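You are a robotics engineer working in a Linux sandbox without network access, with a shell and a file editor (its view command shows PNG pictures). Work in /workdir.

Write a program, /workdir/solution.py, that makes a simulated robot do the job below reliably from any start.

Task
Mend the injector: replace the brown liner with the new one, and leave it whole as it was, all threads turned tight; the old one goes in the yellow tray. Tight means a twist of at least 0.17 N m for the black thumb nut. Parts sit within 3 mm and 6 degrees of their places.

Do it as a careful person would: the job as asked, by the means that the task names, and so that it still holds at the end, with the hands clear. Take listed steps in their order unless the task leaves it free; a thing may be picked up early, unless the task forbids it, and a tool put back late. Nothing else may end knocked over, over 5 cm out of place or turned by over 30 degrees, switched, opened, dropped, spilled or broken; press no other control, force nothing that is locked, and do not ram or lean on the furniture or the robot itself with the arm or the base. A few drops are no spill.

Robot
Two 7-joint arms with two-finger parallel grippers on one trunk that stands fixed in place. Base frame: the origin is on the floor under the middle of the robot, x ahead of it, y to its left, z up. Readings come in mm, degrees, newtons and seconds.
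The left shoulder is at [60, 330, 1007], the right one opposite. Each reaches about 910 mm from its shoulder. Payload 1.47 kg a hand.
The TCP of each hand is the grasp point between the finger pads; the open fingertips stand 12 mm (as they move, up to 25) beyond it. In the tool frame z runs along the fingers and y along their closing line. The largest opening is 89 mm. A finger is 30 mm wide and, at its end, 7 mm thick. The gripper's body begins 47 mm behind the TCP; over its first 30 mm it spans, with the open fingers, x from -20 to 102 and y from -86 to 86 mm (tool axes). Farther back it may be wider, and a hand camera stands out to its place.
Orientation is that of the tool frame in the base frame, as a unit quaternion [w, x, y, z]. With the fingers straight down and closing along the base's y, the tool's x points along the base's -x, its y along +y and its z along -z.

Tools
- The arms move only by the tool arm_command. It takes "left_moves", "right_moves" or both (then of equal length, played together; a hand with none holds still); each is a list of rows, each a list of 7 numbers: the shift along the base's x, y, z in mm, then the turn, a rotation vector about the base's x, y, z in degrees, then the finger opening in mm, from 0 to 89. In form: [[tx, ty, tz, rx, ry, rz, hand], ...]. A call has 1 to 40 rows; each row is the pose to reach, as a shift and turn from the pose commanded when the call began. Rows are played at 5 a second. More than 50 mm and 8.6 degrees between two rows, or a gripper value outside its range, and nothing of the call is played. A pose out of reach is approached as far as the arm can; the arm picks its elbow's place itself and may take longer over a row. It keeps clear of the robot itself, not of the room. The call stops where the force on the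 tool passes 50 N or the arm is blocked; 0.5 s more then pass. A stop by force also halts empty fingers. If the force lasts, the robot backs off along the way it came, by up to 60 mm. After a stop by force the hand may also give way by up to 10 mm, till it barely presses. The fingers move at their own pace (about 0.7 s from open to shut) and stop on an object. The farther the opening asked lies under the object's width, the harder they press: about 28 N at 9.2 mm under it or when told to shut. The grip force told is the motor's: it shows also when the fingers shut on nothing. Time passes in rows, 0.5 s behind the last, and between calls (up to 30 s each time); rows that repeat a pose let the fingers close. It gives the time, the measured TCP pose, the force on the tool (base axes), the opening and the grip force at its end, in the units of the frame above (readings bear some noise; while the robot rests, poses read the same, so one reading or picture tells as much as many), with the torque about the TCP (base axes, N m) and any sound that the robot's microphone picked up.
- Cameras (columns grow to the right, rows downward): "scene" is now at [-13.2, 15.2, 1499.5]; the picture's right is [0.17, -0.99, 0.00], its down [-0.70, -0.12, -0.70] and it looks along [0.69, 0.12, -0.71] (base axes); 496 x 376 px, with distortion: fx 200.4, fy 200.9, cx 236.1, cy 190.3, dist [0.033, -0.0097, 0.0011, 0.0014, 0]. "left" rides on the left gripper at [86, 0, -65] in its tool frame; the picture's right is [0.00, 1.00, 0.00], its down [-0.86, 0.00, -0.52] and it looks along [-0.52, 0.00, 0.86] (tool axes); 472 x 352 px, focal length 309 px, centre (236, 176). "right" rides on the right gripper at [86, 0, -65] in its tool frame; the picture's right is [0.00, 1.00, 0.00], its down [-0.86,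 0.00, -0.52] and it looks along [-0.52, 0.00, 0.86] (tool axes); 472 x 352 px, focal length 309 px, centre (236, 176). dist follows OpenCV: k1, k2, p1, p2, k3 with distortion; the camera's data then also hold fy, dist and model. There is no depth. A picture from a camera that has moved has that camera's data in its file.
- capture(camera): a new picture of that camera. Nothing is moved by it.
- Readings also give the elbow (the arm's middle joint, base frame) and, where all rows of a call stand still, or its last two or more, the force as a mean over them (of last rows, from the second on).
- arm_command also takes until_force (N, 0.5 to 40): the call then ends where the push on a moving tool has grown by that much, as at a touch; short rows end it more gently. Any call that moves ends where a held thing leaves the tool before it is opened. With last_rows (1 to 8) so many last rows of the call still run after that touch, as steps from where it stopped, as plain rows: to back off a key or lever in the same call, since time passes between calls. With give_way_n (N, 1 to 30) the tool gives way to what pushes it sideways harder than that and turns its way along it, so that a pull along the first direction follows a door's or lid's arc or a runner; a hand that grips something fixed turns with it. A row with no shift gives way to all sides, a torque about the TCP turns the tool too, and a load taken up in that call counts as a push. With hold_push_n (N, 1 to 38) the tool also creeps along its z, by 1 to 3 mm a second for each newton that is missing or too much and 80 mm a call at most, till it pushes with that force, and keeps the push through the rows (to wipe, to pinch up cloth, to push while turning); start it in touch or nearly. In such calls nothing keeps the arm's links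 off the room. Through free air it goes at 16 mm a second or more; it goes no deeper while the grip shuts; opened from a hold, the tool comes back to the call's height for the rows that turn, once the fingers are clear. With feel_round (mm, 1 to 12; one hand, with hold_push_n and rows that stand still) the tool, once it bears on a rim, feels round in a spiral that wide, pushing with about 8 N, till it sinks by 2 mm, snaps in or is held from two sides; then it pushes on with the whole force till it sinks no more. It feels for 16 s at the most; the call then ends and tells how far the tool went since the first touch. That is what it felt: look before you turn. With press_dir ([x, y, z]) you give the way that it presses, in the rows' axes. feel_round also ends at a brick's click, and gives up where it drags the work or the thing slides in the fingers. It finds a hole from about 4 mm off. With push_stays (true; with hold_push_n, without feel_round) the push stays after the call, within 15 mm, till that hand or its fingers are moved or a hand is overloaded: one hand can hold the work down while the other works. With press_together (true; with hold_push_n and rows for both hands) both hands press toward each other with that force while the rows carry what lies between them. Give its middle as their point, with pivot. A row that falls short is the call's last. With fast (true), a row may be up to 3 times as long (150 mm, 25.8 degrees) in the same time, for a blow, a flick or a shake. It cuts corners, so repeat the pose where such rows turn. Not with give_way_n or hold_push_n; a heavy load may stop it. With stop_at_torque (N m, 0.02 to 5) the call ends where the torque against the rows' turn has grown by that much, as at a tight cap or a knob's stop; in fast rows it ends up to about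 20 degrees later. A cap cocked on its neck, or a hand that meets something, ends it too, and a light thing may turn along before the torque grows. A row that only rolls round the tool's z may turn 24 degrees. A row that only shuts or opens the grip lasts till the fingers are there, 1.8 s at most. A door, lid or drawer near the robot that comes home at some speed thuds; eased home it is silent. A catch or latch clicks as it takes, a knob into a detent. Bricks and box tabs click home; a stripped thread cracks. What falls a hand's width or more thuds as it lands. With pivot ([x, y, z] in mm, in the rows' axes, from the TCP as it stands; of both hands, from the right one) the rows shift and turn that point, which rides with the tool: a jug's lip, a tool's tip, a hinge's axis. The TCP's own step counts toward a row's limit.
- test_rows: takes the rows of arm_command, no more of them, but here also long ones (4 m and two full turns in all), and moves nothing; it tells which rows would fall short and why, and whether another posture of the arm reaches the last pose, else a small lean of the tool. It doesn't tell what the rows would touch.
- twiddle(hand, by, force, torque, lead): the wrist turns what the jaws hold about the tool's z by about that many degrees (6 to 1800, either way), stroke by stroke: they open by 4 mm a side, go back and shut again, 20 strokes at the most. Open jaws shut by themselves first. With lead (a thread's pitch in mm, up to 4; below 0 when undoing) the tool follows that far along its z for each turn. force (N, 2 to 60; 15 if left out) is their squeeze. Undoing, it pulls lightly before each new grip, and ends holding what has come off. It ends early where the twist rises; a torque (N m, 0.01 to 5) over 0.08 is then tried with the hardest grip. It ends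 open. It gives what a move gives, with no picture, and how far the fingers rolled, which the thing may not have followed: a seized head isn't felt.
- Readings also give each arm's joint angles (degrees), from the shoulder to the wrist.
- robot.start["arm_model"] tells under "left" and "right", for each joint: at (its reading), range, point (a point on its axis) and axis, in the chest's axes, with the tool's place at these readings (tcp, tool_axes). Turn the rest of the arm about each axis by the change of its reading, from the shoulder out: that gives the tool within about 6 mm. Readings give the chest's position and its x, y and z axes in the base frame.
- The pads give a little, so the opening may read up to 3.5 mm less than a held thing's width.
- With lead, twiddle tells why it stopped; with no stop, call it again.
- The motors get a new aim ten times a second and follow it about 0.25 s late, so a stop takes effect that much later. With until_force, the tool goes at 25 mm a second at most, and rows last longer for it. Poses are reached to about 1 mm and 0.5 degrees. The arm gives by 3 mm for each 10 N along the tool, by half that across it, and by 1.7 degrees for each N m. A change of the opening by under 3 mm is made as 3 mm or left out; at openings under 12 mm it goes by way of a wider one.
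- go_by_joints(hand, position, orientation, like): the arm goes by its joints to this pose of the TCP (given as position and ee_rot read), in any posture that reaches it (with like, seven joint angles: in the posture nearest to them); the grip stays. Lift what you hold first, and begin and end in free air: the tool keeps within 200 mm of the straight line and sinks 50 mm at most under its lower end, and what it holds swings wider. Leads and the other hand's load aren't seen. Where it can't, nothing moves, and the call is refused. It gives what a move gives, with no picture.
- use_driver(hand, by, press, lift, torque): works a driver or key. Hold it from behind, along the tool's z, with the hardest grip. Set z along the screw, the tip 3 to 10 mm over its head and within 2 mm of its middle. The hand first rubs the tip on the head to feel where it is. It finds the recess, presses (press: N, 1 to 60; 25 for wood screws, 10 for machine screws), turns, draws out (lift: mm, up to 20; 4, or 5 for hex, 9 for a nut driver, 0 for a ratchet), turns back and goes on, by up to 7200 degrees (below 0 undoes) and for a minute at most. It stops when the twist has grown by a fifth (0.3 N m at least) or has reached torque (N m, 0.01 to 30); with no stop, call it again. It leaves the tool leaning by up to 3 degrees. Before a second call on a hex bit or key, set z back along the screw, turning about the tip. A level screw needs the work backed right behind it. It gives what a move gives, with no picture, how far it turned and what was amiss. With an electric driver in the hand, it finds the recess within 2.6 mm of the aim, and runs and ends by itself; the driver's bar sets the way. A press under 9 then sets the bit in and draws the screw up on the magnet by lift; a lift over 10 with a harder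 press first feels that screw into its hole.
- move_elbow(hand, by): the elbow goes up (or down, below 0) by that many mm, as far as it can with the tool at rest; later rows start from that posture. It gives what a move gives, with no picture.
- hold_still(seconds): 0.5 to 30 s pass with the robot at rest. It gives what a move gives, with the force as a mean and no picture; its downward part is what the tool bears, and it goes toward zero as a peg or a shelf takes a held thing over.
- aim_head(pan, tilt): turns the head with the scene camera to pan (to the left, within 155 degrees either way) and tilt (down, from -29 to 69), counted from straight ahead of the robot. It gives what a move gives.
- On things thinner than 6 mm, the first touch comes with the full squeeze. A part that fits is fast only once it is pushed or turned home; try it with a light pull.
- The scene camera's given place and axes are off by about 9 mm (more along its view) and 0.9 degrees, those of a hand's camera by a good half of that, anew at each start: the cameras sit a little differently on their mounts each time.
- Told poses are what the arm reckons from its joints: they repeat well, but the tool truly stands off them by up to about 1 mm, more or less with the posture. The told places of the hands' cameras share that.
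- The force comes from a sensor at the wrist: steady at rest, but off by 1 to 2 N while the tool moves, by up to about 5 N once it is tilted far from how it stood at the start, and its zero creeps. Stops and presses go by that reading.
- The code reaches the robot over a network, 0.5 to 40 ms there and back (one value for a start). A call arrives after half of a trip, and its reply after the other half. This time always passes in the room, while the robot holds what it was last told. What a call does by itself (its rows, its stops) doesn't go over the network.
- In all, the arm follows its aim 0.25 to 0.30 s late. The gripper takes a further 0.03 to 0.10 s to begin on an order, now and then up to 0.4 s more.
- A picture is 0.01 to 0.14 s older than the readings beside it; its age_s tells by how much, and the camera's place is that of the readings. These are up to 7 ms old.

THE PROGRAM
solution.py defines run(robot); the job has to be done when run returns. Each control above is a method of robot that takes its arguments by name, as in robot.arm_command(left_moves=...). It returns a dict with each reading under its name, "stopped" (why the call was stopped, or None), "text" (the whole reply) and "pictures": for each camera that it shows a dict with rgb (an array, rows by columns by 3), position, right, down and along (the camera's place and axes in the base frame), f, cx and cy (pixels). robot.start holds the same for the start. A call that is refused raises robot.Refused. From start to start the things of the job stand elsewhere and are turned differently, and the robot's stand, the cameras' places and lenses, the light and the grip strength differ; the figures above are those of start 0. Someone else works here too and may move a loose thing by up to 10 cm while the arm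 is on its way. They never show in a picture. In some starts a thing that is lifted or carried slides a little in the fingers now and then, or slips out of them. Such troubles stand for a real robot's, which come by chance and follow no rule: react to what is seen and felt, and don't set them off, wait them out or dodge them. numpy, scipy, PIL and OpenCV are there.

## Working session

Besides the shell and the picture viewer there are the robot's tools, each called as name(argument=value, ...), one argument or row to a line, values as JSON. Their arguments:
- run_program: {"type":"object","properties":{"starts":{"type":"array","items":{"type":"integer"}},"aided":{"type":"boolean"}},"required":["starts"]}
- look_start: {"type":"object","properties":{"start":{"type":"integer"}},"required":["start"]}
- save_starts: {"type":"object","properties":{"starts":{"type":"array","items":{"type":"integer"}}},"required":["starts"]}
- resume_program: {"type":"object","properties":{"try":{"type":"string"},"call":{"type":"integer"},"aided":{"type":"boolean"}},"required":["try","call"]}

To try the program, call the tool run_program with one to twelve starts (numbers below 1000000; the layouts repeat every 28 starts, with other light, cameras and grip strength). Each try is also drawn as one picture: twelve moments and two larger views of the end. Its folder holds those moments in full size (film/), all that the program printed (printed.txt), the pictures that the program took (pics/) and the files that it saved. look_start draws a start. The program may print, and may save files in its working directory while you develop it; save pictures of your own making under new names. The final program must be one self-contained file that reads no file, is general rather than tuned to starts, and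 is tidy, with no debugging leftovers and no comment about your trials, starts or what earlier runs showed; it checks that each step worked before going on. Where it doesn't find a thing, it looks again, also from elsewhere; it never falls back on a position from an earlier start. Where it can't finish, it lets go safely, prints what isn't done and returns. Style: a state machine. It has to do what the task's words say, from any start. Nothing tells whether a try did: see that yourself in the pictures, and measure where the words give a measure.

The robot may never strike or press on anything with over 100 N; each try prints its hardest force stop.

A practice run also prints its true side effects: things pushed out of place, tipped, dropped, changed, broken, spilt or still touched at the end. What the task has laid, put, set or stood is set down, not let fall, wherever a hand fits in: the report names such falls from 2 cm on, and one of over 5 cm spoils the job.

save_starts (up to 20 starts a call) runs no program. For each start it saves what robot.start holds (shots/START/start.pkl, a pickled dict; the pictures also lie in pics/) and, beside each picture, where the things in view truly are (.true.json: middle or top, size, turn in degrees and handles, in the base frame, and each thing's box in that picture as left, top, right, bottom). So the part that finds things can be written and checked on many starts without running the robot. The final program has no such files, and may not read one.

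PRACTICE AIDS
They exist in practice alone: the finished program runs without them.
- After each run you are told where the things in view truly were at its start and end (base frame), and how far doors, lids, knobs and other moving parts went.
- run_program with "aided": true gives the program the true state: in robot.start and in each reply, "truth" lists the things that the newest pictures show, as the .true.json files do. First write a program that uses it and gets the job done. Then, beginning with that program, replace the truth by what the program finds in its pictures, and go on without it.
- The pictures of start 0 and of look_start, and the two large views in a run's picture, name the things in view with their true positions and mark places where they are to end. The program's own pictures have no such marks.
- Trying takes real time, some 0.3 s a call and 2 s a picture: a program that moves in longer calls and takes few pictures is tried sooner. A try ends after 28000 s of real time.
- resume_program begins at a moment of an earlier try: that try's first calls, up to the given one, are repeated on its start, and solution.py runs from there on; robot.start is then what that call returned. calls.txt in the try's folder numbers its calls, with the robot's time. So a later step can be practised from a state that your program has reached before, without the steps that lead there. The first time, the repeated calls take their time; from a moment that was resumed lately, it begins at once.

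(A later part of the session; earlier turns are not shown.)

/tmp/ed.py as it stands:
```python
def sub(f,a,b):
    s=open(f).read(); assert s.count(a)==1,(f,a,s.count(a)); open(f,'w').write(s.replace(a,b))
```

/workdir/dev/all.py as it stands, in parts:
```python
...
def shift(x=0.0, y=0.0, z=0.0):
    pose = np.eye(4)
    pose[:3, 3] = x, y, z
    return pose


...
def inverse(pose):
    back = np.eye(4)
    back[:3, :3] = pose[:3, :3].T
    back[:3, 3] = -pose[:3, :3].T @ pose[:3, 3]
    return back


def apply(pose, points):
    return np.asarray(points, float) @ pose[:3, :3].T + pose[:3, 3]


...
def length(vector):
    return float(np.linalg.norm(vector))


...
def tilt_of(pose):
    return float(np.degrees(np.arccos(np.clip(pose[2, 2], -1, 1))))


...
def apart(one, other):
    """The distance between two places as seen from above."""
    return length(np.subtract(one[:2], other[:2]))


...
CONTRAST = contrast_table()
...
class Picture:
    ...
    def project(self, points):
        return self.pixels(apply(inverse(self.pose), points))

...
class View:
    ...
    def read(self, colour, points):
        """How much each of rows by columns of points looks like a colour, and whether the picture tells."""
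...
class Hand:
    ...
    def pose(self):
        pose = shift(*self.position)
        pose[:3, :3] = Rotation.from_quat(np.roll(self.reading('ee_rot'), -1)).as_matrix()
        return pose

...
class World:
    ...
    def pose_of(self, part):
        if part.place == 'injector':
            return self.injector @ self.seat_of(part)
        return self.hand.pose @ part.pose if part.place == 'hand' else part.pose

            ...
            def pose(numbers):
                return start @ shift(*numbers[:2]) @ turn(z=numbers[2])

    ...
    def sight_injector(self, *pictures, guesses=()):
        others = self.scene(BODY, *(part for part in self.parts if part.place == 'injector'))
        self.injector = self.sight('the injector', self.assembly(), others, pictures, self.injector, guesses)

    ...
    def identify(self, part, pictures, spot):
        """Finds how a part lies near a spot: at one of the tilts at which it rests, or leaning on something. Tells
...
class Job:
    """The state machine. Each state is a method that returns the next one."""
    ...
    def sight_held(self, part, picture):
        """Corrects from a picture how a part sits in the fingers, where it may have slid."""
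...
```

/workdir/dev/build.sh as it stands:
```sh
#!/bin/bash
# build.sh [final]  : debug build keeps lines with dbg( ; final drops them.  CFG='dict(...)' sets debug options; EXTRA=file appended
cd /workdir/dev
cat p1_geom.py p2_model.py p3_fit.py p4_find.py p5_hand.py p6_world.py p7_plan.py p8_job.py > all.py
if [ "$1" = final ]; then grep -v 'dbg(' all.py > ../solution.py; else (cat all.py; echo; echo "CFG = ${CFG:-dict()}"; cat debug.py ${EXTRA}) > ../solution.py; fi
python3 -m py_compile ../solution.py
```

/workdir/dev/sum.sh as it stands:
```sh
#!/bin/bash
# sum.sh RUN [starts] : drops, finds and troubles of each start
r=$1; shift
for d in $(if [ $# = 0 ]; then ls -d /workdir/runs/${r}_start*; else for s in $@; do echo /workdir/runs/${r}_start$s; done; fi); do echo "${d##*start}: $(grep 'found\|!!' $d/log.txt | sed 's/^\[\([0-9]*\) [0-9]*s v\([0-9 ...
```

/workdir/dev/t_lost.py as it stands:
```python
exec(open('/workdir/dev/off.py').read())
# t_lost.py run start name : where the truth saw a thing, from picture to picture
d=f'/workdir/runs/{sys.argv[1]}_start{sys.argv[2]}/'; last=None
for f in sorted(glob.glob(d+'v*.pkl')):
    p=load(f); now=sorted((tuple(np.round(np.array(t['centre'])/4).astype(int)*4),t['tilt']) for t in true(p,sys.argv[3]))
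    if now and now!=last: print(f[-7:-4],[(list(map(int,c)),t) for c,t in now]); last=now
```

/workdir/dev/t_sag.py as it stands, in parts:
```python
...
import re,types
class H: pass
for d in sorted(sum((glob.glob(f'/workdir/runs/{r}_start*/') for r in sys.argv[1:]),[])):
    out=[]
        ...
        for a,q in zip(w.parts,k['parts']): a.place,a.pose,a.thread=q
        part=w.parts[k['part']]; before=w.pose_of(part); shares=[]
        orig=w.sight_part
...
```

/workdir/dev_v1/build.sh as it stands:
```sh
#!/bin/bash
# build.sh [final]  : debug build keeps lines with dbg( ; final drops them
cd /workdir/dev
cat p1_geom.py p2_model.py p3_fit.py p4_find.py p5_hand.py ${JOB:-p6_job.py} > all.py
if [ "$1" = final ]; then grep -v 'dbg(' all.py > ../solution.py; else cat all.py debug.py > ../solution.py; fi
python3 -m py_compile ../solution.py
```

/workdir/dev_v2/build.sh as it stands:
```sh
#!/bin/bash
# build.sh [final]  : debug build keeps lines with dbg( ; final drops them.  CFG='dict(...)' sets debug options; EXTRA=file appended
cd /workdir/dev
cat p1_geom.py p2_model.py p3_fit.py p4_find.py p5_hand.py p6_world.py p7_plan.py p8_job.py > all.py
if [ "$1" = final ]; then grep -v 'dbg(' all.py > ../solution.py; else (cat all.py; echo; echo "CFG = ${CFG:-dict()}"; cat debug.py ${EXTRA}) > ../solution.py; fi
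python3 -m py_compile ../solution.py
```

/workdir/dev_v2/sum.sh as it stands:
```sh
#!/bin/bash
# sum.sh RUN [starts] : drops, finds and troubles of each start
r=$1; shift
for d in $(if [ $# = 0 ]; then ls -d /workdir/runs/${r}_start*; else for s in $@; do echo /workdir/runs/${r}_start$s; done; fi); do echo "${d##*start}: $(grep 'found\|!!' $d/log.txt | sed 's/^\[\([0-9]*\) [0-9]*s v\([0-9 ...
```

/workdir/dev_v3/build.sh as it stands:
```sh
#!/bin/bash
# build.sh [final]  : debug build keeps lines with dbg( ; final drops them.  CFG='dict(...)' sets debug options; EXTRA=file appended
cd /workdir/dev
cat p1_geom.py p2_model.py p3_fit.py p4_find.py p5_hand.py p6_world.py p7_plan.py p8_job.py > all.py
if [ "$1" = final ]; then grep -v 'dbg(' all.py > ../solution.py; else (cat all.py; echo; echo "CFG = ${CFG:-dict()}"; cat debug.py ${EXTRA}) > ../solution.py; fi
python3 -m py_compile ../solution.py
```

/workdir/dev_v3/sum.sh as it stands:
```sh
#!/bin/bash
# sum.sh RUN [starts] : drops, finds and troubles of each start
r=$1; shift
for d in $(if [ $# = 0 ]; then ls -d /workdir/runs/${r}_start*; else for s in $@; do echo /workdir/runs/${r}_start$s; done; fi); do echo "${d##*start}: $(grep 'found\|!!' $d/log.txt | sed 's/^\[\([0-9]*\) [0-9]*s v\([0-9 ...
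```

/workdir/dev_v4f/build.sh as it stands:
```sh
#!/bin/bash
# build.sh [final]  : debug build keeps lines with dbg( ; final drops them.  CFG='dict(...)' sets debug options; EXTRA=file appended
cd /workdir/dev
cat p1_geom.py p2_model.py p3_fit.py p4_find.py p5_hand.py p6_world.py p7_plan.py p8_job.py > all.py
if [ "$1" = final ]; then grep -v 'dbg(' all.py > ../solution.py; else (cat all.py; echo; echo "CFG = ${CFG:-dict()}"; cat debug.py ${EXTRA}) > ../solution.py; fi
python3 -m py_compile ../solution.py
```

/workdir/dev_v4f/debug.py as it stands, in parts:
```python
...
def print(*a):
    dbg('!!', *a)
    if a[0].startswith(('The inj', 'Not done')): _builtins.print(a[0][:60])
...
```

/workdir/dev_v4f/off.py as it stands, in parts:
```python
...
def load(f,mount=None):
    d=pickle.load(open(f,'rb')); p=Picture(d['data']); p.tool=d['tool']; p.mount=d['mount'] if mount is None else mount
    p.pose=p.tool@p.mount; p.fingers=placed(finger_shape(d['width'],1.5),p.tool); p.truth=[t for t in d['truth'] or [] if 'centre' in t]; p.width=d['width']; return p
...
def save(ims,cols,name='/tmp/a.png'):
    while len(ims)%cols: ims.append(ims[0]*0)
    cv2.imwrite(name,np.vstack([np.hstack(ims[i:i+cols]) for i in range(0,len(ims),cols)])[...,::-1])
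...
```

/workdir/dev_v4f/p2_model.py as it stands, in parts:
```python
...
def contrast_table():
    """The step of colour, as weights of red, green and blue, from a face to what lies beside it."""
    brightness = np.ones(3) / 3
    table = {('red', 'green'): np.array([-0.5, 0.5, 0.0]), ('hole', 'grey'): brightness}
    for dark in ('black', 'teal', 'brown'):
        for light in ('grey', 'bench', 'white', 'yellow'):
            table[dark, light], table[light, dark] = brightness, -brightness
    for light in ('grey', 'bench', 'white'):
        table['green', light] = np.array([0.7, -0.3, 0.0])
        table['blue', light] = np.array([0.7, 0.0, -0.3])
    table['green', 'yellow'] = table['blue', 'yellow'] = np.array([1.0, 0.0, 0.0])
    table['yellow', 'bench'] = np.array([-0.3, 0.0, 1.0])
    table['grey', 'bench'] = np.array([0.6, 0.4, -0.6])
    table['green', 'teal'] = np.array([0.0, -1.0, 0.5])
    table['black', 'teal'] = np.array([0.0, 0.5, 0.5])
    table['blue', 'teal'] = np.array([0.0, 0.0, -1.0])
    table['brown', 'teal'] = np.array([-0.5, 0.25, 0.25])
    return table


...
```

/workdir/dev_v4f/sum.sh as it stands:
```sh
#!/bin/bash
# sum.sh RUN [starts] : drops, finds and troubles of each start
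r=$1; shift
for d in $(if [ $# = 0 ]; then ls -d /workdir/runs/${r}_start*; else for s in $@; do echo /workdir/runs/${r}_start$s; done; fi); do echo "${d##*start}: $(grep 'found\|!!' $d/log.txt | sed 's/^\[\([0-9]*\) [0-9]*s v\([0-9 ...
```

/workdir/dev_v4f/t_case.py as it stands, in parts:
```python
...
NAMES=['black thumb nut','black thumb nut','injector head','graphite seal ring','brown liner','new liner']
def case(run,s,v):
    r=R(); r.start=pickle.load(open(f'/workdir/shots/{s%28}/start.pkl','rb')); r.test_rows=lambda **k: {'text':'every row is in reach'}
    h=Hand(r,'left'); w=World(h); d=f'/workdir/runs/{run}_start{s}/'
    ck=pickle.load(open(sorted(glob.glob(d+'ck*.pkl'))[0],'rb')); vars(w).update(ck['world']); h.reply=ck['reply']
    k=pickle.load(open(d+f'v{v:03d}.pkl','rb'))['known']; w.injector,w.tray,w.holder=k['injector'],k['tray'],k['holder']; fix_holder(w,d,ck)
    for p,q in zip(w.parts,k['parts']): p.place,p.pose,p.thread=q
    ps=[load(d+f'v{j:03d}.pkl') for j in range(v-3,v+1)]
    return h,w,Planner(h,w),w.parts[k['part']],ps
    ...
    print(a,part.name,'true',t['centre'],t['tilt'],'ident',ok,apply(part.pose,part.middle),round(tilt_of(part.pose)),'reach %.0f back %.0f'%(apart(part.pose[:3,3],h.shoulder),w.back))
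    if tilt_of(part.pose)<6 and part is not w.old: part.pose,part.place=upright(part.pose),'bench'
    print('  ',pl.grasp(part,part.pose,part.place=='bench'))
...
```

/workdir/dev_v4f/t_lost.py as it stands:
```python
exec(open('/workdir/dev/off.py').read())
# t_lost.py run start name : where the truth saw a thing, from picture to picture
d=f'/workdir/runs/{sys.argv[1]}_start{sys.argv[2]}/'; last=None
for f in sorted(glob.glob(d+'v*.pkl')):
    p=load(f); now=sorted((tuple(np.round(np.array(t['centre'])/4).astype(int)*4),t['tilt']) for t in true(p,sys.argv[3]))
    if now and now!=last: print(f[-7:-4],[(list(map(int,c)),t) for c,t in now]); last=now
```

```bash
cd /workdir/dev; python3 t_lost.py 036 22 "graphite seal ring" | tail -5; awk '/^\[3[6-9][0-9] /' ../runs/036_start22/log.txt | grep -v choice | grep "speck\|fit\|found\|!!" | cut -c1-110 | head -24; python3 - <<'E'
exec(open('/workdir/dev/off.py').read())
ims=[]
for v in range(71,83):
    p=load(f'/workdir/runs/036_start22/v{v:03d}.pkl'); u,w=p.project(np.array([[629,70,766.]]))[0]
    M=np.array([[2.,0,130-2*u],[0,2,130-2*w]]); im=cv2.warpAffine(p.rgb.astype('u1'),M,(260,260),flags=cv2.INTER_CUBIC); cv2.putText(im,str(v),(2,14),0,.5,(255,0,0),1); ims.append(im)
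save(ims,6)
E
```

```text
070 [([592, 60, 832], 0)]
071 [([628, 72, 768], 0)]
[360 745s v70] !! park: it slipped out of the fingers
[370 757s v74] speck [628.   70.  763.5] 0.83 -0.02
[378 770s v78] speck [628.   70.  769.5] 0.8 -0.0
[378 770s v78] fit 0.0 0.0 -0.65 0.73
[378 770s v78] fit 90.0 0.0 -2.6 0.7
[378 770s v78] fit 90.0 0.0 -1.88 0.74
[378 770s v78] fit 78.64 0.0 -2.03 0.73
[378 770s v78] fit 64.3 0.0 -2.96 0.78
[378 770s v78] speck [420.  34. 804.] 0.6 -0.23
[386 783s v82] fit 0.0 0.0 0.67 0.5
[386 783s v82] fit 90.0 0.0 -2.16 0.5
[386 783s v82] fit 90.0 0.0 0.55 0.39
[386 783s v82] fit 142.02 0.0 -3.24 0.5
[386 783s v82] fit 129.58 0.0 -2.57 0.5
[386 783s v82] speck [770. 290. 804.] 0.52 -0.25
[394 796s v86] speck [778. 294. 782.] 0.38 -0.09
[394 796s v86] fit 0.0 0.0 1.9 0.77
[394 796s v86] fit 90.0 0.0 1.12 0.74
[394 796s v86] fit 90.0 0.0 -0.76 0.79
[394 796s v86] fit 78.81 0.0 0.39 0.73
[394 796s v86] fit 98.64 0.0 0.17 0.67
[394 796s v86] speck [768. 356. 792.] 0.49 -0.3
```

View /tmp/a.png

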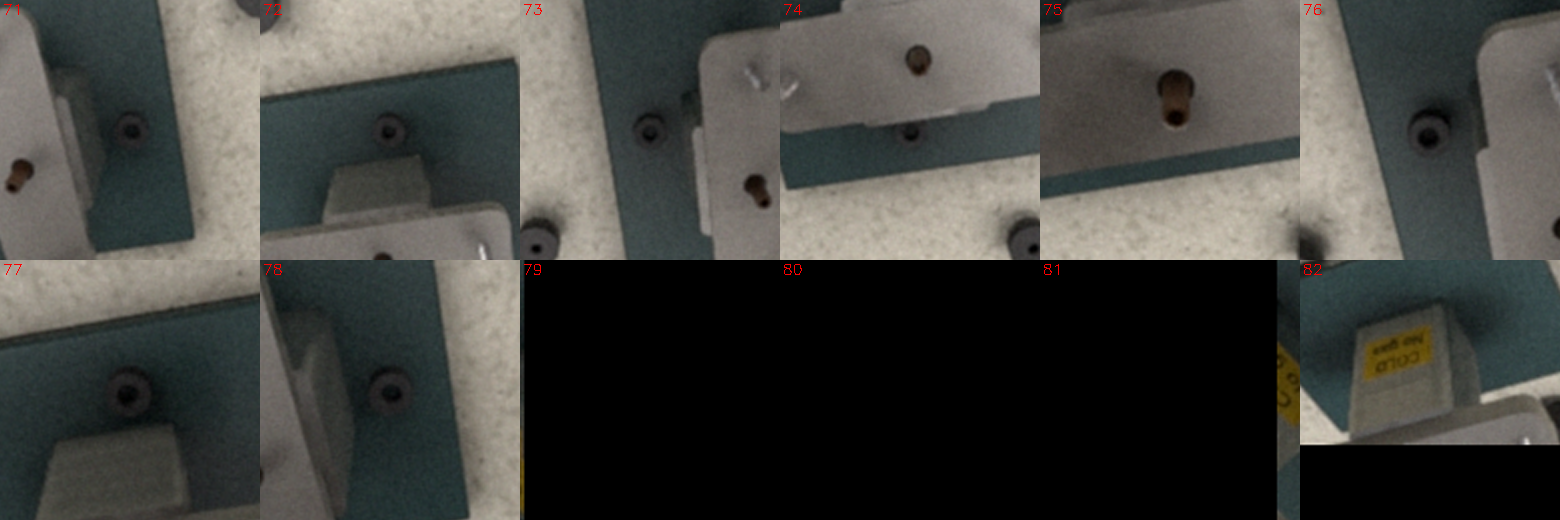

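```bash
cd /workdir/dev; cat > t_plate.py <<'E'
exec(open('/workdir/dev/t_case.py').read().split("if __name__=='__main__':\n  for a")[0])
import re
LOG=[]
def dbg(*a): LOG.append(a)
# all inspections of a nut or ring that truly lay on the base plate
cases=[]
for d in sorted(glob.glob('/workdir/runs/03[146]_start*/')):
    run,s=re.match(r'.*/(\d+)_start(\d+)/',d).groups(); seen=set()
    for v in sorted({int(m.group(1)) for m in re.finditer(r' v(\d+)\] fit ',open(d+'log.txt').read())}):
        raw=pickle.load(open(d+f'v{v:03d}.pkl','rb')); k=raw['known']
        if k['part'] not in (0,1,3): continue
        for t in [t for j in range(v-3,v+1) for t in pickle.load(open(d+f'v{j:03d}.pkl','rb'))['truth'] or []]:
            if t['name']==NAMES[k['part']] and 'centre' in t and t['centre'][2]<800 and apart(t['centre'],raw['tool'][:3,3])<25:
                c=apply(inverse(k['injector']),t['centre']); key=tuple(np.round(np.array(t['centre'])/8))
                if abs(c[0])<85 and abs(c[1])<70 and key not in seen: seen.add(key); cases.append((run,int(s),v,t))
for run,s,v,t in cases:
    h,w,pl,part,ps=case(run,s,v); keep=part.pose; out=[]
    for wt in ([0,.5,.5],[-.5,.5,.5],[-1,.75,.75],[-1,.6,.6]):
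        CONTRAST['black','teal']=np.array(wt,float); part.pose,part.place=keep,'lost'; LOG.clear()
        ok=w.identify(part,ps,np.array(t['centre'],float)); b=max((a for a in LOG if a[0]==part.name),key=lambda a:a[-1])
        out.append('%s %.2f/%d'%('e%.1f t%.0f'%(length(apply(part.pose,part.middle)-t['centre']),tilt_of(part.pose)) if ok else 'NO',b[-2],b[-1]))
    print(run,s,v,part.name[4:9],t['centre'],t['tilt'],'|',' | '.join(out),flush=True)
E
OMP_NUM_THREADS=1 timeout 560 python3 t_plate.py
```

```text
031 10 64 seal  [613.0, 95.0, 766.0] 0 | e0.4 t0 0.74/98 | e0.4 t0 0.74/98 | e0.4 t0 0.75/100 | e0.5 t0 0.75/100
031 15 19 first [553.0, 93.0, 772.0] 0 | e0.5 t0 0.76/178 | e0.4 t0 0.73/168 | e0.3 t0 0.81/185 | e0.3 t0 0.80/183
031 17 38 seal  [544.0, 193.0, 766.0] 0 | NO 0.51/64 | e0.5 t0 0.63/76 | e0.6 t0 0.77/92 | e0.5 t0 0.70/84
031 19 210 first [618.0, 8.0, 772.0] 180 | e0.3 t180 0.85/198 | e0.3 t180 0.82/191 | e0.3 t180 0.89/208 | e0.2 t180 0.86/199
031 21 63 seal  [606.0, 242.0, 766.0] 0 | e1.1 t0 0.62/84 | e1.0 t0 0.63/85 | e1.1 t0 0.84/112 | e1.1 t0 0.78/105
031 7 19 first [540.0, 54.0, 772.0] 0 | e0.9 t0 0.75/132 | e0.7 t3 0.74/129 | e0.9 t0 0.81/143 | e0.9 t0 0.72/128
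034 12 20 secon [566.0, 39.0, 772.0] 0 | e0.7 t0 0.78/201 | e0.7 t0 0.76/197 | e0.7 t0 0.82/211 | e0.7 t0 0.79/205
034 8 74 secon [499.0, 192.0, 772.0] 180 | e0.8 t177 0.85/188 | e0.8 t176 0.86/189 | e0.8 t177 0.92/203 | e0.8 t180 0.89/194
036 0 70 first [661.0, 182.0, 772.0] 0 | e0.7 t0 0.58/117 | e0.7 t0 0.55/110 | e0.7 t0 0.60/121 | e0.6 t0 0.54/107
036 0 102 first [658.0, 182.0, 772.0] 0 | e1.8 t9 0.68/131 | e1.1 t0 0.59/116 | e1.1 t0 0.61/120 | e1.1 t0 0.55/108
036 22 78 seal  [629.0, 70.0, 766.0] 0 | NO 0.47/48 | e1.0 t0 0.56/57 | e1.1 t0 0.71/72 | e0.7 t0 0.58/59
```

```bash
cd /workdir/dev; sed -i 's/for wt in (.*):$/for wt in ([-1,.75,.75],[-1.5,1,1],[-1.5,1.25,1],[-1.2,1.2,.6]):/' t_plate.py; OMP_NUM_THREADS=1 timeout 560 python3 t_plate.py | cut -d'|' -f2-; cat t_false.py
```

```text
 e0.4 t0 0.75/100 | e0.4 t0 0.81/108 | e0.4 t0 0.80/107 | e0.4 t0 0.78/104
 e0.3 t0 0.81/185 | e0.3 t0 0.88/204 | e0.4 t0 0.86/202 | e0.4 t0 0.82/191
 e0.6 t0 0.77/92 | e0.8 t0 0.86/103 | e1.0 t0 0.84/101 | e0.7 t0 0.86/101
 e0.3 t180 0.89/208 | e0.3 t180 0.93/216 | e0.3 t180 0.91/213 | e0.3 t180 0.91/212
 e1.1 t0 0.84/112 | e1.3 t0 0.90/121 | e1.3 t0 0.87/117 | e1.2 t0 0.86/115
 e0.9 t0 0.81/143 | e0.9 t0 0.85/150 | e0.9 t0 0.83/148 | e0.9 t0 0.83/145
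 e0.7 t0 0.82/211 | e0.7 t0 0.85/219 | e0.7 t0 0.84/216 | e0.7 t0 0.83/215
 e0.8 t177 0.92/203 | e0.9 t180 0.95/208 | e0.8 t180 0.92/202 | e0.8 t180 0.92/202
 e0.7 t0 0.60/121 | e0.7 t0 0.67/133 | e0.7 t0 0.67/133 | e0.7 t0 0.64/128
 e1.1 t0 0.61/120 | e1.0 t0 0.67/132 | e1.0 t0 0.71/137 | e1.1 t0 0.67/130
 e1.1 t0 0.71/72 | e1.1 t0 0.72/73 | e1.2 t0 0.75/76 | e1.2 t0 0.71/72
exec(open('/workdir/dev/t_case.py').read().split("if __name__=='__main__':\n  for a")[0])
ims=[]
for a in sys.argv[1:]:
    run,s,v,xyz=a.split(':'); h,w,pl,part,ps=case(run,int(s),int(v)); spot=np.array(eval(xyz),float)
    near={(t['name'],tuple(t['centre']),t['tilt']) for p in ps for t in p.truth if apart(t['centre'],spot)<50}
    print(a,part.name,near,[(q.name[4:10],q.place,w.pose_of(q)[:3,3].round()) for q in w.parts if q.place!='injector'])
    ok=w.identify(part,ps,spot); print('   ',ok,apply(part.pose,part.middle),round(tilt_of(part.pose)))
    for p in ps:
        c=np.clip(p.project(spot),0,[471,351]); x,y=int(c[0]),int(c[1])
        im=draw(p,placed(part.shape,part.pose) if ok else [],2)
        ims.append(np.pad(im,((120,120),(120,120),(0,0)))[2*y:2*y+240,2*x:2*x+240])
save(ims,4)
```

```bash
cd /workdir/dev; python3 - <<'E'
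s=open('t_plate.py').read()
s=s[:s.index("for run,s,v,t in cases:")]+'''
for run,s,v,t in cases:
    h,w,pl,part,ps=case(run,s,v); keep=part.pose; out=[]; c=apply(inverse(w.injector),t['centre'])
    for wt in ([0,.5,.5],[-1.5,1,1]):
        CONTRAST['black','teal']=np.array(wt,float); r=''
        for loc in [(x,y) for x in(-50,0,50) for y in (-38,38) if apart((x,y),c)>75][:3]:
          for q in (w.ring,):
            old=q.pose,q.place; q.pose,q.place=keep,'lost'; LOG.clear()
            if q is not part: part.pose,part.place=shift(*t['centre'])@shift(z=-10),'astray'
            ok=w.identify(q,ps,apply(w.injector,[*loc,15])); b=max((a for a in LOG if a[0]==q.name),key=lambda a:a[-1])
            r+=' %s%.2f/%d'%('FALSE(%.0f)'%apart(q.pose[:3,3],t['centre']) if ok else '',b[-2],b[-1]); q.pose,q.place=old
        out.append(r)
    print(run,s,v,part.name[4:9],' |'.join(out),flush=True)
'''
open('t_plate2.py','w').write(s)
s=open('t_sag.py').read()
s=s[:s.index("        part=w.parts[k['part']]")]+'''        part=w.parts[k['part']]; res=[]; keep=part.pose,w.injector
        for wt in ([0,.5,.5],[-1.5,1,1]):
            CONTRAST['black','teal']=np.array(wt,float); part.pose,w.injector=keep
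            job=Job.__new__(Job); job.hand,job.world=h,w
            try: w.sight_injector(p); job.sight_held(part,p)
            except Trouble: pass
            res.append((inverse(w.injector)@w.pose_of(part))[:3,3])
        D.append(res[1]-res[0])
D=np.abs(D); print(len(D),D.mean(0),np.percentile(D,95,0),D.max(0))
'''
open('t_sag2.py','w').write(s.replace("class H: pass","class H: pass\nD=[]"))
E
(OMP_NUM_THREADS=1 timeout 560 python3 t_sag2.py 034 036 > /tmp/o2.txt 2>&1 &) ; OMP_NUM_THREADS=1 timeout 560 python3 t_plate2.py; sleep 5; cat /tmp/o2.txt
```

```text
031 10 64 seal   0.14/4 0.04/1 0.08/3 | 0.32/10 0.12/4 0.26/9
031 15 19 first  0.42/14 0.07/2 0.27/20 | 0.42/14 0.06/3 0.27/20
031 17 38 seal   0.18/9 0.23/21 0.41/12 | 0.25/13 0.22/19 0.15/12
031 19 210 first  0.34/12 0.34/12 0.31/15 | 0.34/12 0.34/12 0.31/15
031 21 63 seal   0.53/8 0.41/14 0.32/11 | 0.82/9 0.41/14 0.32/11
031 7 19 first  0.57/21 0.38/25 0.29/12 | 0.60/28 0.47/27 0.21/10
034 12 20 secon  0.27/27 0.19/13 0.26/14 | 0.25/24 0.21/14 0.26/14
034 8 74 secon  0.34/14 0.29/12 0.31/12 | 0.37/14 0.33/13 0.28/11
036 0 70 first  0.25/15 0.00/0 0.28/17 | 0.26/16 0.00/0 0.27/16
036 0 102 first  0.61/17 0.00/0 0.72/18 | 0.61/17 0.00/0 0.55/17
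036 22 78 seal   0.23/12 0.23/8 0.29/12 | 0.29/10 0.18/6 0.29/12
92 [0. 0. 0.] [0. 0. 0.] [0. 0. 0.]
```

```bash
cd /workdir/dev; sed -i 's/except Trouble: pass/except Trouble as e: print("T",e)/; s/D=np.abs(D);/D=np.abs(D)*1000;/' t_sag2.py; OMP_NUM_THREADS=1 timeout 560 python3 t_sag2.py 034 036 | sort | uniq -c; python3 - <<'E'
exec(open('/tmp/ed.py').read())
sub('p2_model.py',"table['black', 'teal'] = np.array([0.0, 0.5, 0.5])","table['black', 'teal'] = np.array([-1.5, 1.0, 1.0])")
E
OMP_NUM_THREADS=1 python3 t_case.py 036:22:78 036:0:70 031:17:38 2>&1 | grep -v "^choice\|^fit\|^the \|^test\|^speck" | cut -c1-260
```

```text
      1 92 [0. 0. 0.] [0. 0. 0.] [0. 0. 0.]
036:22:78 the seal ring true [629.0, 70.0, 766.0] 0 ident True [629.12  70.61 766.95] 0 reach 625 back 762
   None
   [((0, 'teal/finger@0'), 20), ((15, 'teal/finger@0'), 11), ((-15, 'teal/finger@0'), 10), ((30, 'teal/finger@0'), 9), ((-30, 'teal/finger@0'), 8), ((-60, 'teal/finger@0'), 7), ((-45, 'teal/finger@0'), 7), ((30, 'reach'), 6), ((-60, 'reach'), 3), ((-45, 'reach
    NOGRASP
036:0:70 the first thumb nut true [661.0, 182.0, 772.0] 0 ident True [660.82 182.36 771.41] 0 reach 619 back 898
   None
   [((0, 'teal/finger@0'), 24), ((-15, 'teal/finger@0'), 22), ((15, 'teal/finger@0'), 21), ((0, 'grey/finger@0'), 19), ((-30, 'teal/finger@0'), 16), ((30, 'teal/finger@0'), 14), ((-45, 'teal/finger@0'), 9), ((-60, 'teal/finger@0'), 8), ((-15, 'grey/finger@0'),
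    NOGRASP
031:17:38 the seal ring true [544.0, 193.0, 766.0] 0 ident True [543.86 192.73 766.75] 0 reach 503 back 764
   None
   [((0, 'teal/finger@0'), 28), ((30, 'teal/finger@0'), 15), ((-15, 'teal/finger@0'), 11), ((15, 'teal/finger@0'), 11), ((-45, 'teal/finger@0'), 10), ((-30, 'teal/finger@0'), 10), ((-60, 'teal/finger@0'), 8), ((-60, 'back'), 1), ((-60, 'reach'), 1)]
    NOGRASP
```

```bash
cd /workdir/dev; sed -i 's/if tilt_of(part.pose)<6 and part is not w.old:/if tilt_of(part.pose)<6 and part is not w.old and abs(part.pose[2,3]-BENCH)<2.5:/' t_case.py; OMP_NUM_THREADS=1 python3 t_case.py 036:22:78 036:0:70 031:17:38 031:21:63 031:10:64 2>&1 | grep -v "^choice\|^fit\|^the \|^test\|^speck" | cut -c1-200; cat t_plan.py | head -50
```

```text
036:22:78 the seal ring true [629.0, 70.0, 766.0] 0 ident True [629.12  70.61 766.95] 0 reach 625 back 762
   (array([636.2 ,  77.68, 788.85]), np.float64(44.98345655388687), 0.0, 0.0, True)
   [((0, 'column/finger@0'), 20), ((15, 'column/finger@0'), 11), ((-15, 'column/finger@0'), 10), ((30, 'column/finger@0'), 9), ((-30, 'column/finger@0'), 8), ((-60, 'column/finger@0'), 7), ((-45, 'col
    0>0 ok
036:0:70 the first thumb nut true [661.0, 182.0, 772.0] 0 ident True [660.82 182.36 771.41] 0 reach 619 back 898
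   (array([659.54, 173.1 , 793.85]), np.float64(82.13116613302566), 15.0, 15.0, True)
   [((0, 'grey/finger@0'), 19), ((15, 'grey/finger@0'), 12), ((-15, 'grey/finger@0'), 11), ((-15, 'column/finger@0'), 6), ((-30, 'column/finger@0'), 6), ((-30, 'grey/finger@0'), 6), ((-45, 'reach'), 5
    15>15 ok
031:17:38 the seal ring true [544.0, 193.0, 766.0] 0 ident True [543.86 192.73 766.75] 0 reach 503 back 764
   (array([543.86, 192.73, 788.65]), np.float64(216.69140195265), 0.0, -0.0, True)
   [((0, ''), 11), ((0, 'grey/finger@0'), 9), ((0, 'steel/body@0'), 8), ((-15, ''), 4), ((30, 'column/body@0'), 4), ((-30, 'grey/finger@0'), 4), ((-15, 'grey/finger@0'), 4), ((30, 'grey/finger@35'), 4
    0>-0 ok
031:21:63 the seal ring true [606.0, 242.0, 766.0] 0 ident True [605.5  241.44 767.01] 0 reach 553 back 782
   (array([605.5 , 241.44, 788.91]), np.float64(172.09144792237555), 0.0, -0.0, True)
   [((0, 'grey/finger@0'), 13), ((0, 'column/body@0'), 8), ((15, 'grey/finger@0'), 7), ((-15, 'grey/finger@0'), 7), ((-30, 'column/body@0'), 5), ((-15, 'column/body@0'), 5), ((-60, 'column/finger@0'),
    0>-0 ok
031:10:64 the seal ring true [613.0, 95.0, 766.0] 0 ident True [613.32  95.19 766.03] 0 reach 601 back 718
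   (array([613.32,  95.19, 787.93]), np.float64(230.5169212254073), 0.0, -0.0, True)
   [((-30, 'column/finger@0'), 7), ((30, 'column/finger@0'), 6), ((-30, ''), 5), ((0, ''), 5), ((15, 'grey/body@0'), 4), ((0, 'grey/body@0'), 4), ((-60, 'column/finger@0'), 4), ((-45, 'column/finger@0
    0>-0 ok
exec(open('/workdir/dev/off.py').read())
dbg=lambda *a:None
class R: pass
def fix_holder(w,d,ck):
    w.set_holder(Plan([load(d+f'v{k:03d}.pkl',ck['hand']['mount']) for k in range(11)]),w.holder)
def setup(s,run='017'):
    r=R(); r.start=pickle.load(open(f'/workdir/shots/{s}/start.pkl','rb')); r.test_rows=lambda **k: {'text':'every row is in reach'}
    h=Hand(r,'left'); w=World(h)
    ck=pickle.load(open(sorted(glob.glob(f'/workdir/runs/{run}_start{s}/ck*.pkl'))[0],'rb'))
    vars(w).update(ck["world"]); h.reply=ck["reply"]; fix_holder(w,f"/workdir/runs/{run}_start{s}/",ck)
    return h,w,Planner(h,w)
def settle(part,pose):
    t=tilt_of(pose)
    if part.reversible and t>90: pose=part.turned_over(pose); t=180-t
    rest=min(part.rests,key=lambda r:abs(r-t)-part.rests[r])
    ax=np.cross(UP,pose[:3,2]); ax=ax/max(length(ax),1e-9); m=apply(pose,part.middle)
    pose=shift(*m)@turn(*(ax*(rest-t)))@shift(*-m)@pose
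    return shift(z=BENCH-apply(pose,corners_of(part.shape))[:,2].min())@pose,rest
def cycle(h,w,pl,part,pose,plain):
    out=''
    for k in range(6):
        g=pl.grasp(part,pose,plain); axial=False
        if not g:
            part.pose=pose; g=pl.axial_grasp(part); axial=True; pose=part.on_edge()
            if not g: return out+' NOGRASP',None
            slant=np.degrees(np.arctan(pose[2,2]/pose[2,1])); out+=' BAR(x%.0f z%.0f)'%(apply(inverse(pose),g[0])[0],g[0][2]-BENCH-24.7); pose=pose@shift(z=part.thick/2)@turn(x=slant)@shift(z=-part.thick/2); out+='t%.0f'%tilt_of(pose)
            g=(*g,g[2],False)
        pos,yaw,pitch,lean,stands=g
        if part.reversible and (stance(pos,yaw,lean)@inverse(stance(pos,yaw,pitch))@pose)[2,2]<0: pose=part.turned_over(pose)
        part.place,part.pose,part.lean='hand',inverse(stance(pos,yaw,pitch))@pose,lean; part.square=stands and (part is w.new or plain and not pitch)
        out+=' %.0f>%.0f'%(pitch,lean); h.reply=dict(h.reply,left_width=part.thick if axial else part.width)
        try:
            if part is w.old and not axial: return out+(' ok' if pl.discarding(part) else ' NOTRAY'),None
            if part is w.new and stands: pl.fitting_yaw(part); return out+' ok',None
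            c=pl.parking(part)
        except Trouble as e: return out+' NOPLACE',None
        pose,rest=settle(part,stance(*c)@part.pose); part.place,part.pose='astray',pose
        if rest==0: return out+' ok',pose
    return out+' LOOP',None
if __name__=='__main__':
  for s in map(int,sys.argv[1:]):
    h,w,pl=setup(s); rng=np.random.default_rng(s); t0=time.time()
    if s in(14,20,24): w.injector=shift(*(-30*heading(bearing(w.injector[:3,3]-h.shoulder))))@w.injector
    print('start',s,end=': ')
    for part in w.parts:
        if part is w.new: w.old.place='tray'
        keep=part.place,part.pose
        out,pose=cycle(h,w,pl,part,w.pose_of(part),True); print(out,end=';')
        part.place,part.pose=('bench',pose) if pose is not None else keep
    print(' %.0fs'%(time.time()-t0))
```

```bash
cd /workdir/dev; ./build.sh final; python3 /tmp/lint.py; cp ../solution.py ../final_v5.py; CFG="dict(random=3, salt=11, cap=3000)" ./build.sh
```

```text
unused defs []
unread attrs set()
1840 lines; >120: 0 >130: 0 max 120
triple blanks []
no doc ['__init__', '__init__', '__init__', '__init__', '__init__', '__init__', '__init__', 'rate']
```

run_program(
  starts=[0,2,3,6,10,13,17,18,22,23,24,27],
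  aided=true,
)

```text
start 0: the program ran to its end; ended at 1206 s after 618 calls; force stops 0; side effects: split worn was dropped, not set down; picture: runs/043_start0/film.png
truly, at the start (base frame, mm): injector body middle [670.0, 250.0, 799.0], turned -100.0 degrees; new liner middle [742.0, 424.0, 793.0], turned -76.0 degrees; injector head middle [670.0, 250.0, 844.0], turned -100.0 degrees; black thumb nut middle [678.0, 294.0, 846.0], turned -100.0 degrees; black thumb nut middle [662.0, 206.0, 846.0], turned -100.0 degrees; split scrap top [714.0, 18.0, 754.0], turned -89.0 degrees; yellow tray middle [714.0, 18.0, 762.0], turned -89.0 degrees; liner holder middle [742.0, 424.0, 767.0], turned -76.0 degrees
truly, at the end (base frame, mm): injector body middle [670.0, 251.0, 799.0], turned -100.0 degrees; injector head middle [670.0, 251.0, 844.0], turned -100.0 degrees; black thumb nut middle [678.0, 295.0, 846.0], turned 11.0 degrees; black thumb nut middle [662.0, 206.0, 846.0], turned 6.0 degrees; split scrap top [714.0, 18.0, 754.0], turned -89.0 degrees
The injector is mended.

start 2: the program ran to its end; ended at 824 s after 430 calls; force stops 0; side effects: none; picture: runs/043_start2/film.png
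truly, at the start (base frame, mm): injector body middle [733.0, 204.0, 799.0], turned -91.0 degrees; new liner middle [681.0, 358.0, 793.0], turned -94.0 degrees; injector head middle [733.0, 204.0, 844.0], turned -91.0 degrees; black thumb nut middle [733.0, 249.0, 846.0], turned -91.0 degrees; black thumb nut middle [732.0, 159.0, 846.0], turned -91.0 degrees; split scrap top [645.0, -85.0, 754.0], turned -84.0 degrees; yellow tray middle [645.0, -85.0, 762.0], turned -84.0 degrees
truly, at the end (base frame, mm): injector body middle [732.0, 204.0, 799.0], turned -92.0 degrees; injector head middle [732.0, 204.0, 844.0], turned -92.0 degrees; black thumb nut middle [733.0, 249.0, 846.0], turned 22.0 degrees; black thumb nut middle [730.0, 159.0, 846.0], turned 84.0 degrees; brown liner middle [658.0, -81.0, 757.0], turned 99.0 degrees; split scrap top [646.0, -86.0, 754.0], turned -84.0 degrees; liner holder middle [681.0, 358.0, 767.0], turned -94.0 degrees
The injector is mended.

start 3: the program ran to its end; ended at 894 s after 464 calls; force stops 0; side effects: none; picture: runs/043_start3/film.png
truly, at the start (base frame, mm): injector body middle [567.0, 80.0, 799.0], turned -83.0 degrees; new liner middle [683.0, 311.0, 793.0], turned -95.0 degrees; injector head middle [567.0, 80.0, 844.0], turned -83.0 degrees; black thumb nut middle [561.0, 125.0, 846.0], turned -83.0 degrees; black thumb nut middle [572.0, 36.0, 846.0], turned -83.0 degrees; split scrap top [643.0, -135.0, 754.0], turned -94.0 degrees; liner holder middle [683.0, 311.0, 767.0], turned -95.0 degrees; yellow tray middle [643.0, -135.0, 762.0], turned -94.0 degrees
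truly, at the end (base frame, mm): injector body middle [566.0, 81.0, 799.0], turned -84.0 degrees; injector head middle [566.0, 82.0, 844.0], turned -84.0 degrees; black thumb nut middle [561.0, 126.0, 846.0], turned -23.0 degrees; black thumb nut middle [571.0, 36.0, 846.0], turned -153.0 degrees; split scrap top [643.0, -134.0, 754.0], turned -94.0 degrees; liner holder middle [683.0, 311.0, 767.0], turned -95.0 degrees
The injector is mended.

start 6: the program ran to its end; ended at 892 s after 459 calls; force stops 0; side effects: none; picture: runs/043_start6/film.png
truly, at the start (base frame, mm): injector body middle [520.0, 132.0, 799.0], turned -51.0 degrees; new liner middle [598.0, 370.0, 793.0], turned -81.0 degrees; injector head middle [520.0, 132.0, 844.0], turned -51.0 degrees; black thumb nut middle [492.0, 166.0, 846.0], turned -51.0 degrees; black thumb nut middle [549.0, 97.0, 846.0], turned -51.0 degrees; split scrap top [571.0, -70.0, 754.0], turned -85.0 degrees; liner holder middle [598.0, 370.0, 767.0], turned -81.0 degrees; yellow tray middle [571.0, -70.0, 762.0], turned -85.0 degrees; injector leaflet middle [818.0, 338.0, 883.0], turned -85.0 degrees
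truly, at the end (base frame, mm): injector body middle [520.0, 132.0, 799.0], turned -50.0 degrees; injector head middle [519.0, 132.0, 844.0], turned -51.0 degrees; black thumb nut middle [491.0, 166.0, 846.0], turned 19.0 degrees; black thumb nut middle [548.0, 97.0, 846.0], turned -177.0 degrees; brown liner middle [584.0, -64.0, 757.0], turned 94.0 degrees; split scrap top [572.0, -70.0, 754.0], turned -85.0 degrees; liner holder middle [598.0, 370.0, 767.0], turned -81.0 degrees
The injector is mended.

start 10: the program ran to its end; ended at 932 s after 531 calls; force stops 0; side effects: none; picture: runs/043_start10/film.png
truly, at the start (base frame, mm): injector body middle [582.0, 39.0, 799.0], turned -55.0 degrees; new liner middle [592.0, 268.0, 793.0], turned -109.0 degrees; injector head middle [582.0, 39.0, 844.0], turned -55.0 degrees; black thumb nut middle [556.0, 76.0, 846.0], turned -55.0 degrees; black thumb nut middle [608.0, 2.0, 846.0], turned -55.0 degrees; split scrap top [581.0, -136.0, 754.0], turned -98.0 degrees; liner holder middle [592.0, 268.0, 767.0], turned -109.0 degrees; injector leaflet middle [833.0, 213.0, 883.0], turned -80.0 degrees; yellow tray middle [581.0, -136.0, 762.0], turned -98.0 degrees
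truly, at the end (base frame, mm): injector body middle [582.0, 39.0, 799.0], turned -55.0 degrees; injector head middle [509.0, 150.0, 768.0], turned 23.0 degrees; black thumb nut middle [489.0, -20.0, 760.0], turned 89.0 degrees; black thumb nut middle [640.0, 140.0, 760.0], turned 112.0 degrees; split scrap top [582.0, -136.0, 754.0], turned -97.0 degrees; liner holder middle [592.0, 268.0, 767.0], turned -109.0 degrees
Not done: the first thumb nut is not in its place; the secon

start 13: the program ran to its end; ended at 900 s after 460 calls; force stops 0; side effects: none; picture: runs/043_start13/film.png
truly, at the start (base frame, mm): injector body middle [609.0, 43.0, 799.0], turned -115.0 degrees; new liner middle [582.0, 202.0, 793.0], turned -96.0 degrees; injector head middle [609.0, 43.0, 844.0], turned -115.0 degrees; black thumb nut middle [627.0, 84.0, 846.0], turned -115.0 degrees; black thumb nut middle [590.0, 3.0, 846.0], turned -115.0 degrees; split scrap top [584.0, -238.0, 754.0], turned -115.0 degrees; liner holder middle [582.0, 202.0, 767.0], turned -96.0 degrees; yellow tray middle [584.0, -238.0, 762.0], turned -115.0 degrees
truly, at the end (base frame, mm): injector body middle [606.0, 46.0, 799.0], turned -110.0 degrees; injector head middle [607.0, 46.0, 844.0], turned -110.0 degrees; black thumb nut middle [622.0, 88.0, 846.0], turned -20.0 degrees; black thumb nut middle [591.0, 4.0, 846.0], turned 77.0 degrees; brown liner middle [586.0, -239.0, 757.0], turned -136.0 degrees; split scrap top [584.0, -238.0, 754.0], turned -115.0 degrees; liner holder middle [582.0, 202.0, 767.0], turned -96.0 degrees
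The injector is mended.

start 17: the program ran to its end; ended at 906 s after 471 calls; force stops 0; side effects: none; picture: runs/043_start17/film.png
truly, at the start (base frame, mm): injector body middle [532.0, 117.0, 799.0], turned -67.0 degrees; new liner middle [621.0, 354.0, 793.0], turned -83.0 degrees; injector head middle [532.0, 117.0, 844.0], turned -67.0 degrees; black thumb nut middle [514.0, 158.0, 846.0], turned -67.0 degrees; black thumb nut middle [550.0, 75.0, 846.0], turned -67.0 degrees; split scrap top [641.0, -84.0, 754.0], turned -68.0 degrees; yellow tray middle [641.0, -84.0, 762.0], turned -68.0 degrees; liner holder middle [621.0, 354.0, 767.0], turned -83.0 degrees
truly, at the end (base frame, mm): injector body middle [532.0, 115.0, 799.0], turned -67.0 degrees; injector head middle [532.0, 115.0, 844.0], turned -67.0 degrees; black thumb nut middle [514.0, 156.0, 846.0], turned -145.0 degrees; black thumb nut middle [550.0, 74.0, 846.0], turned 116.0 degrees; brown liner middle [648.0, -76.0, 757.0], turned 113.0 degrees; split scrap top [641.0, -85.0, 754.0], turned -68.0 degrees; liner holder middle [621.0, 354.0, 767.0], turned -83.0 degrees
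The injector is mended.

start 18: the program ran to its end; ended at 1095 s after 574 calls; force stops 0; side effects: none; picture: runs/043_start18/film.png
truly, at the start (base frame, mm): injector body middle [696.0, 199.0, 799.0], turned -91.0 degrees; new liner middle [758.0, 424.0, 793.0], turned -79.0 degrees; injector head middle [696.0, 199.0, 844.0], turned -91.0 degrees; black thumb nut middle [696.0, 244.0, 846.0], turned -91.0 degrees; black thumb nut middle [695.0, 154.0, 846.0], turned -91.0 degrees; split scrap top [783.0, -25.0, 754.0], turned -92.0 degrees; yellow tray middle [783.0, -25.0, 762.0], turned -92.0 degrees
truly, at the end (base frame, mm): injector body middle [694.0, 200.0, 799.0], turned -91.0 degrees; injector head middle [695.0, 200.0, 844.0], turned -91.0 degrees; black thumb nut middle [695.0, 245.0, 846.0], turned 120.0 degrees; black thumb nut middle [694.0, 155.0, 846.0], turned 124.0 degrees; brown liner middle [796.0, -25.0, 757.0], turned 94.0 degrees; split scrap top [783.0, -25.0, 754.0], turned -92.0 degrees
truly, parts that move: vortex cup slides from 0 (shut) to 3 (open) mm: -0 at the start, -0 to -0 on the way, -0 at the end
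The injector is mended.

start 22: the program ran to its end; ended at 1388 s after 729 calls; force stops 0; side effects: none; picture: runs/043_start22/film.png
truly, at the start (base frame, mm): injector body middle [592.0, 59.0, 799.0], turned -60.0 degrees; new liner middle [613.0, 314.0, 793.0], turned -114.0 degrees; injector head middle [592.0, 59.0, 844.0], turned -60.0 degrees; black thumb nut middle [569.0, 97.0, 846.0], turned -60.0 degrees; black thumb nut middle [614.0, 20.0, 846.0], turned -60.0 degrees; split scrap top [586.0, -159.0, 754.0], turned -98.0 degrees; yellow tray middle [586.0, -159.0, 762.0], turned -98.0 degrees; liner holder middle [613.0, 314.0, 767.0], turned -114.0 degrees
truly, at the end (base frame, mm): injector body middle [593.0, 58.0, 799.0], turned -60.0 degrees; injector head middle [592.0, 59.0, 844.0], turned -60.0 degrees; black thumb nut middle [570.0, 97.0, 846.0], turned 73.0 degrees; black thumb nut middle [615.0, 19.0, 846.0], turned -174.0 degrees; brown liner middle [601.0, -154.0, 757.0], turned -104.0 degrees; split scrap top [586.0, -159.0, 754.0], turned -98.0 degrees; liner holder middle [613.0, 314.0, 767.0], turned -114.0 degrees
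The injector is mended.

start 23: the program ran to its end; ended at 1329 s after 734 calls; force stops 0; side effects: split nut1 on the floor; picture: runs/043_start23/film.png
truly, at the start (base frame, mm): injector body middle [673.0, 123.0, 799.0], turned -123.0 degrees; new liner middle [714.0, 364.0, 793.0], turned -122.0 degrees; injector head middle [673.0, 123.0, 844.0], turned -123.0 degrees; black thumb nut middle [698.0, 161.0, 846.0], turned -123.0 degrees; black thumb nut middle [648.0, 86.0, 846.0], turned -123.0 degrees; split scrap top [740.0, -98.0, 754.0], turned -99.0 degrees
truly, at the end (base frame, mm): injector body middle [671.0, 124.0, 799.0], turned -120.0 degrees; injector head middle [671.0, 124.0, 844.0], turned -121.0 degrees; black thumb nut middle [694.0, 163.0, 846.0], turned -115.0 degrees; black thumb nut middle [231.0, 703.0, 13.0], turned -84.0 degrees; split scrap top [740.0, -99.0, 754.0], turned -99.0 degrees; liner holder middle [714.0, 364.0, 767.0], turned -122.0 degrees
Not done: the second thumb nut is not in its place; the firs

start 24: the program ran to its end; ended at 1330 s after 693 calls; force stops 0; side effects: none; picture: runs/043_start24/film.png
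truly, at the start (base frame, mm): injector body middle [688.0, 10.0, 799.0], turned -86.0 degrees; new liner middle [698.0, 275.0, 793.0], turned -113.0 degrees; injector head middle [688.0, 10.0, 844.0], turned -86.0 degrees; black thumb nut middle [685.0, 55.0, 846.0], turned -86.0 degrees; black thumb nut middle [691.0, -35.0, 846.0], turned -86.0 degrees; split scrap top [672.0, -156.0, 754.0], turned -84.0 degrees; yellow tray middle [672.0, -156.0, 762.0], turned -84.0 degrees; liner holder middle [698.0, 275.0, 767.0], turned -113.0 degrees
truly, at the end (base frame, mm): injector body middle [686.0, 12.0, 799.0], turned -86.0 degrees; injector head middle [686.0, 12.0, 844.0], turned -86.0 degrees; black thumb nut middle [683.0, 57.0, 846.0], turned 131.0 degrees; black thumb nut middle [689.0, -33.0, 846.0], turned 12.0 degrees; brown liner middle [680.0, -161.0, 757.0], turned 52.0 degrees; split scrap top [672.0, -156.0, 754.0], turned -84.0 degrees; liner holder middle [698.0, 275.0, 767.0], turned -113.0 degrees
The injector is mended.

start 27: the program ran to its end; ended at 1046 s after 558 calls; force stops 0; side effects: split nut1 on the floor; picture: runs/043_start27/film.png
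truly, at the start (base frame, mm): injector body middle [718.0, 211.0, 799.0], turned -102.0 degrees; new liner middle [709.0, 359.0, 793.0], turned -81.0 degrees; injector head middle [718.0, 211.0, 844.0], turned -102.0 degrees; black thumb nut middle [727.0, 255.0, 846.0], turned -102.0 degrees; black thumb nut middle [708.0, 167.0, 846.0], turned -102.0 degrees; split scrap top [679.0, -38.0, 754.0], turned -58.0 degrees; yellow tray middle [679.0, -38.0, 762.0], turned -58.0 degrees
truly, at the end (base frame, mm): injector body middle [718.0, 211.0, 799.0], turned -102.0 degrees; injector head middle [717.0, 211.0, 844.0], turned -102.0 degrees; black thumb nut middle [727.0, 255.0, 846.0], turned -135.0 degrees; black thumb nut middle [283.0, -738.0, 13.0], turned 85.0 degrees; brown liner middle [692.0, -33.0, 757.0], turned -60.0 degrees; split scrap top [679.0, -38.0, 754.0], turned -59.0 degrees; liner holder middle [709.0, 359.0, 767.0], turned -81.0 degrees
Not done: the second thumb nut is not in its place; the firs
```

```bash
cd /workdir/dev; cp ../final_v4.py ../solution.py; ./sum.sh 043 0 10 23 27 | fold -w 250
```

```text
0: 99v12 park: slip|118v20 second thumb nut astray [722 350 760] 180 165|150v28 second thumb nut astray [650 385 760] 180 -93|186v36 second thumb nut astray [656 383 762] 90 -86|226v44 second thumb nut astray [649 383 761] 49 -107|263v52 second thumb
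 nut bench [661 379 760 ] 0 0|304v55 discard: slip|408v76 fit: slip|426v84 head bench [643 387 768 ] 0 0|442v92 second thumb nut bench [667 364 760 ] 0 0|618v114 The injector is mended|
10: 125v14 park: slip|197v29 fit: slip|215v37 new liner astray [567 152 753] 90 62|247v45 new liner astray [459 -63 753] 90 135|259v45 fit: a pose is out of reach|302v53 fit: slip|372v85 seal ring astray [748 50 757] 90 49|412v105 seal ring astray [7
48 50 758] 90 -134|528v161 search: seal ring isn't where hand can get at it|531v161 Not done: first thumb nut is not in its place; second thumb nu|
23: 94v12 park: slip|154v23 park: slip|173v31 seal ring bench [579 170 754] 0 0|231v41 take: fingers shut to 5 mm instead of 15|251v49 seal ring bench [552 218 754] 0 0|356v65 fit: slip|542v157 second thumb nut astray [694 162 846] 0 -98|549v157 take
: second thumb nut doesn't come free|732v245 search: second thumb nut isn't where hand can get at it|734v245 Not done: second thumb nut is not in its place; first thumb nu|
27: 99v12 park: slip|118v20 second thumb nut astray [629 260 761] 49 -89|158v28 second thumb nut bench [623 249 760 ] 0 0|295v49 fit: slip|352v61 fit: slip|555v161 search: second thumb nut isn't where hand can get at it|558v161 Not done: second thumb
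 nut is not in its place; first thumb nu|
```

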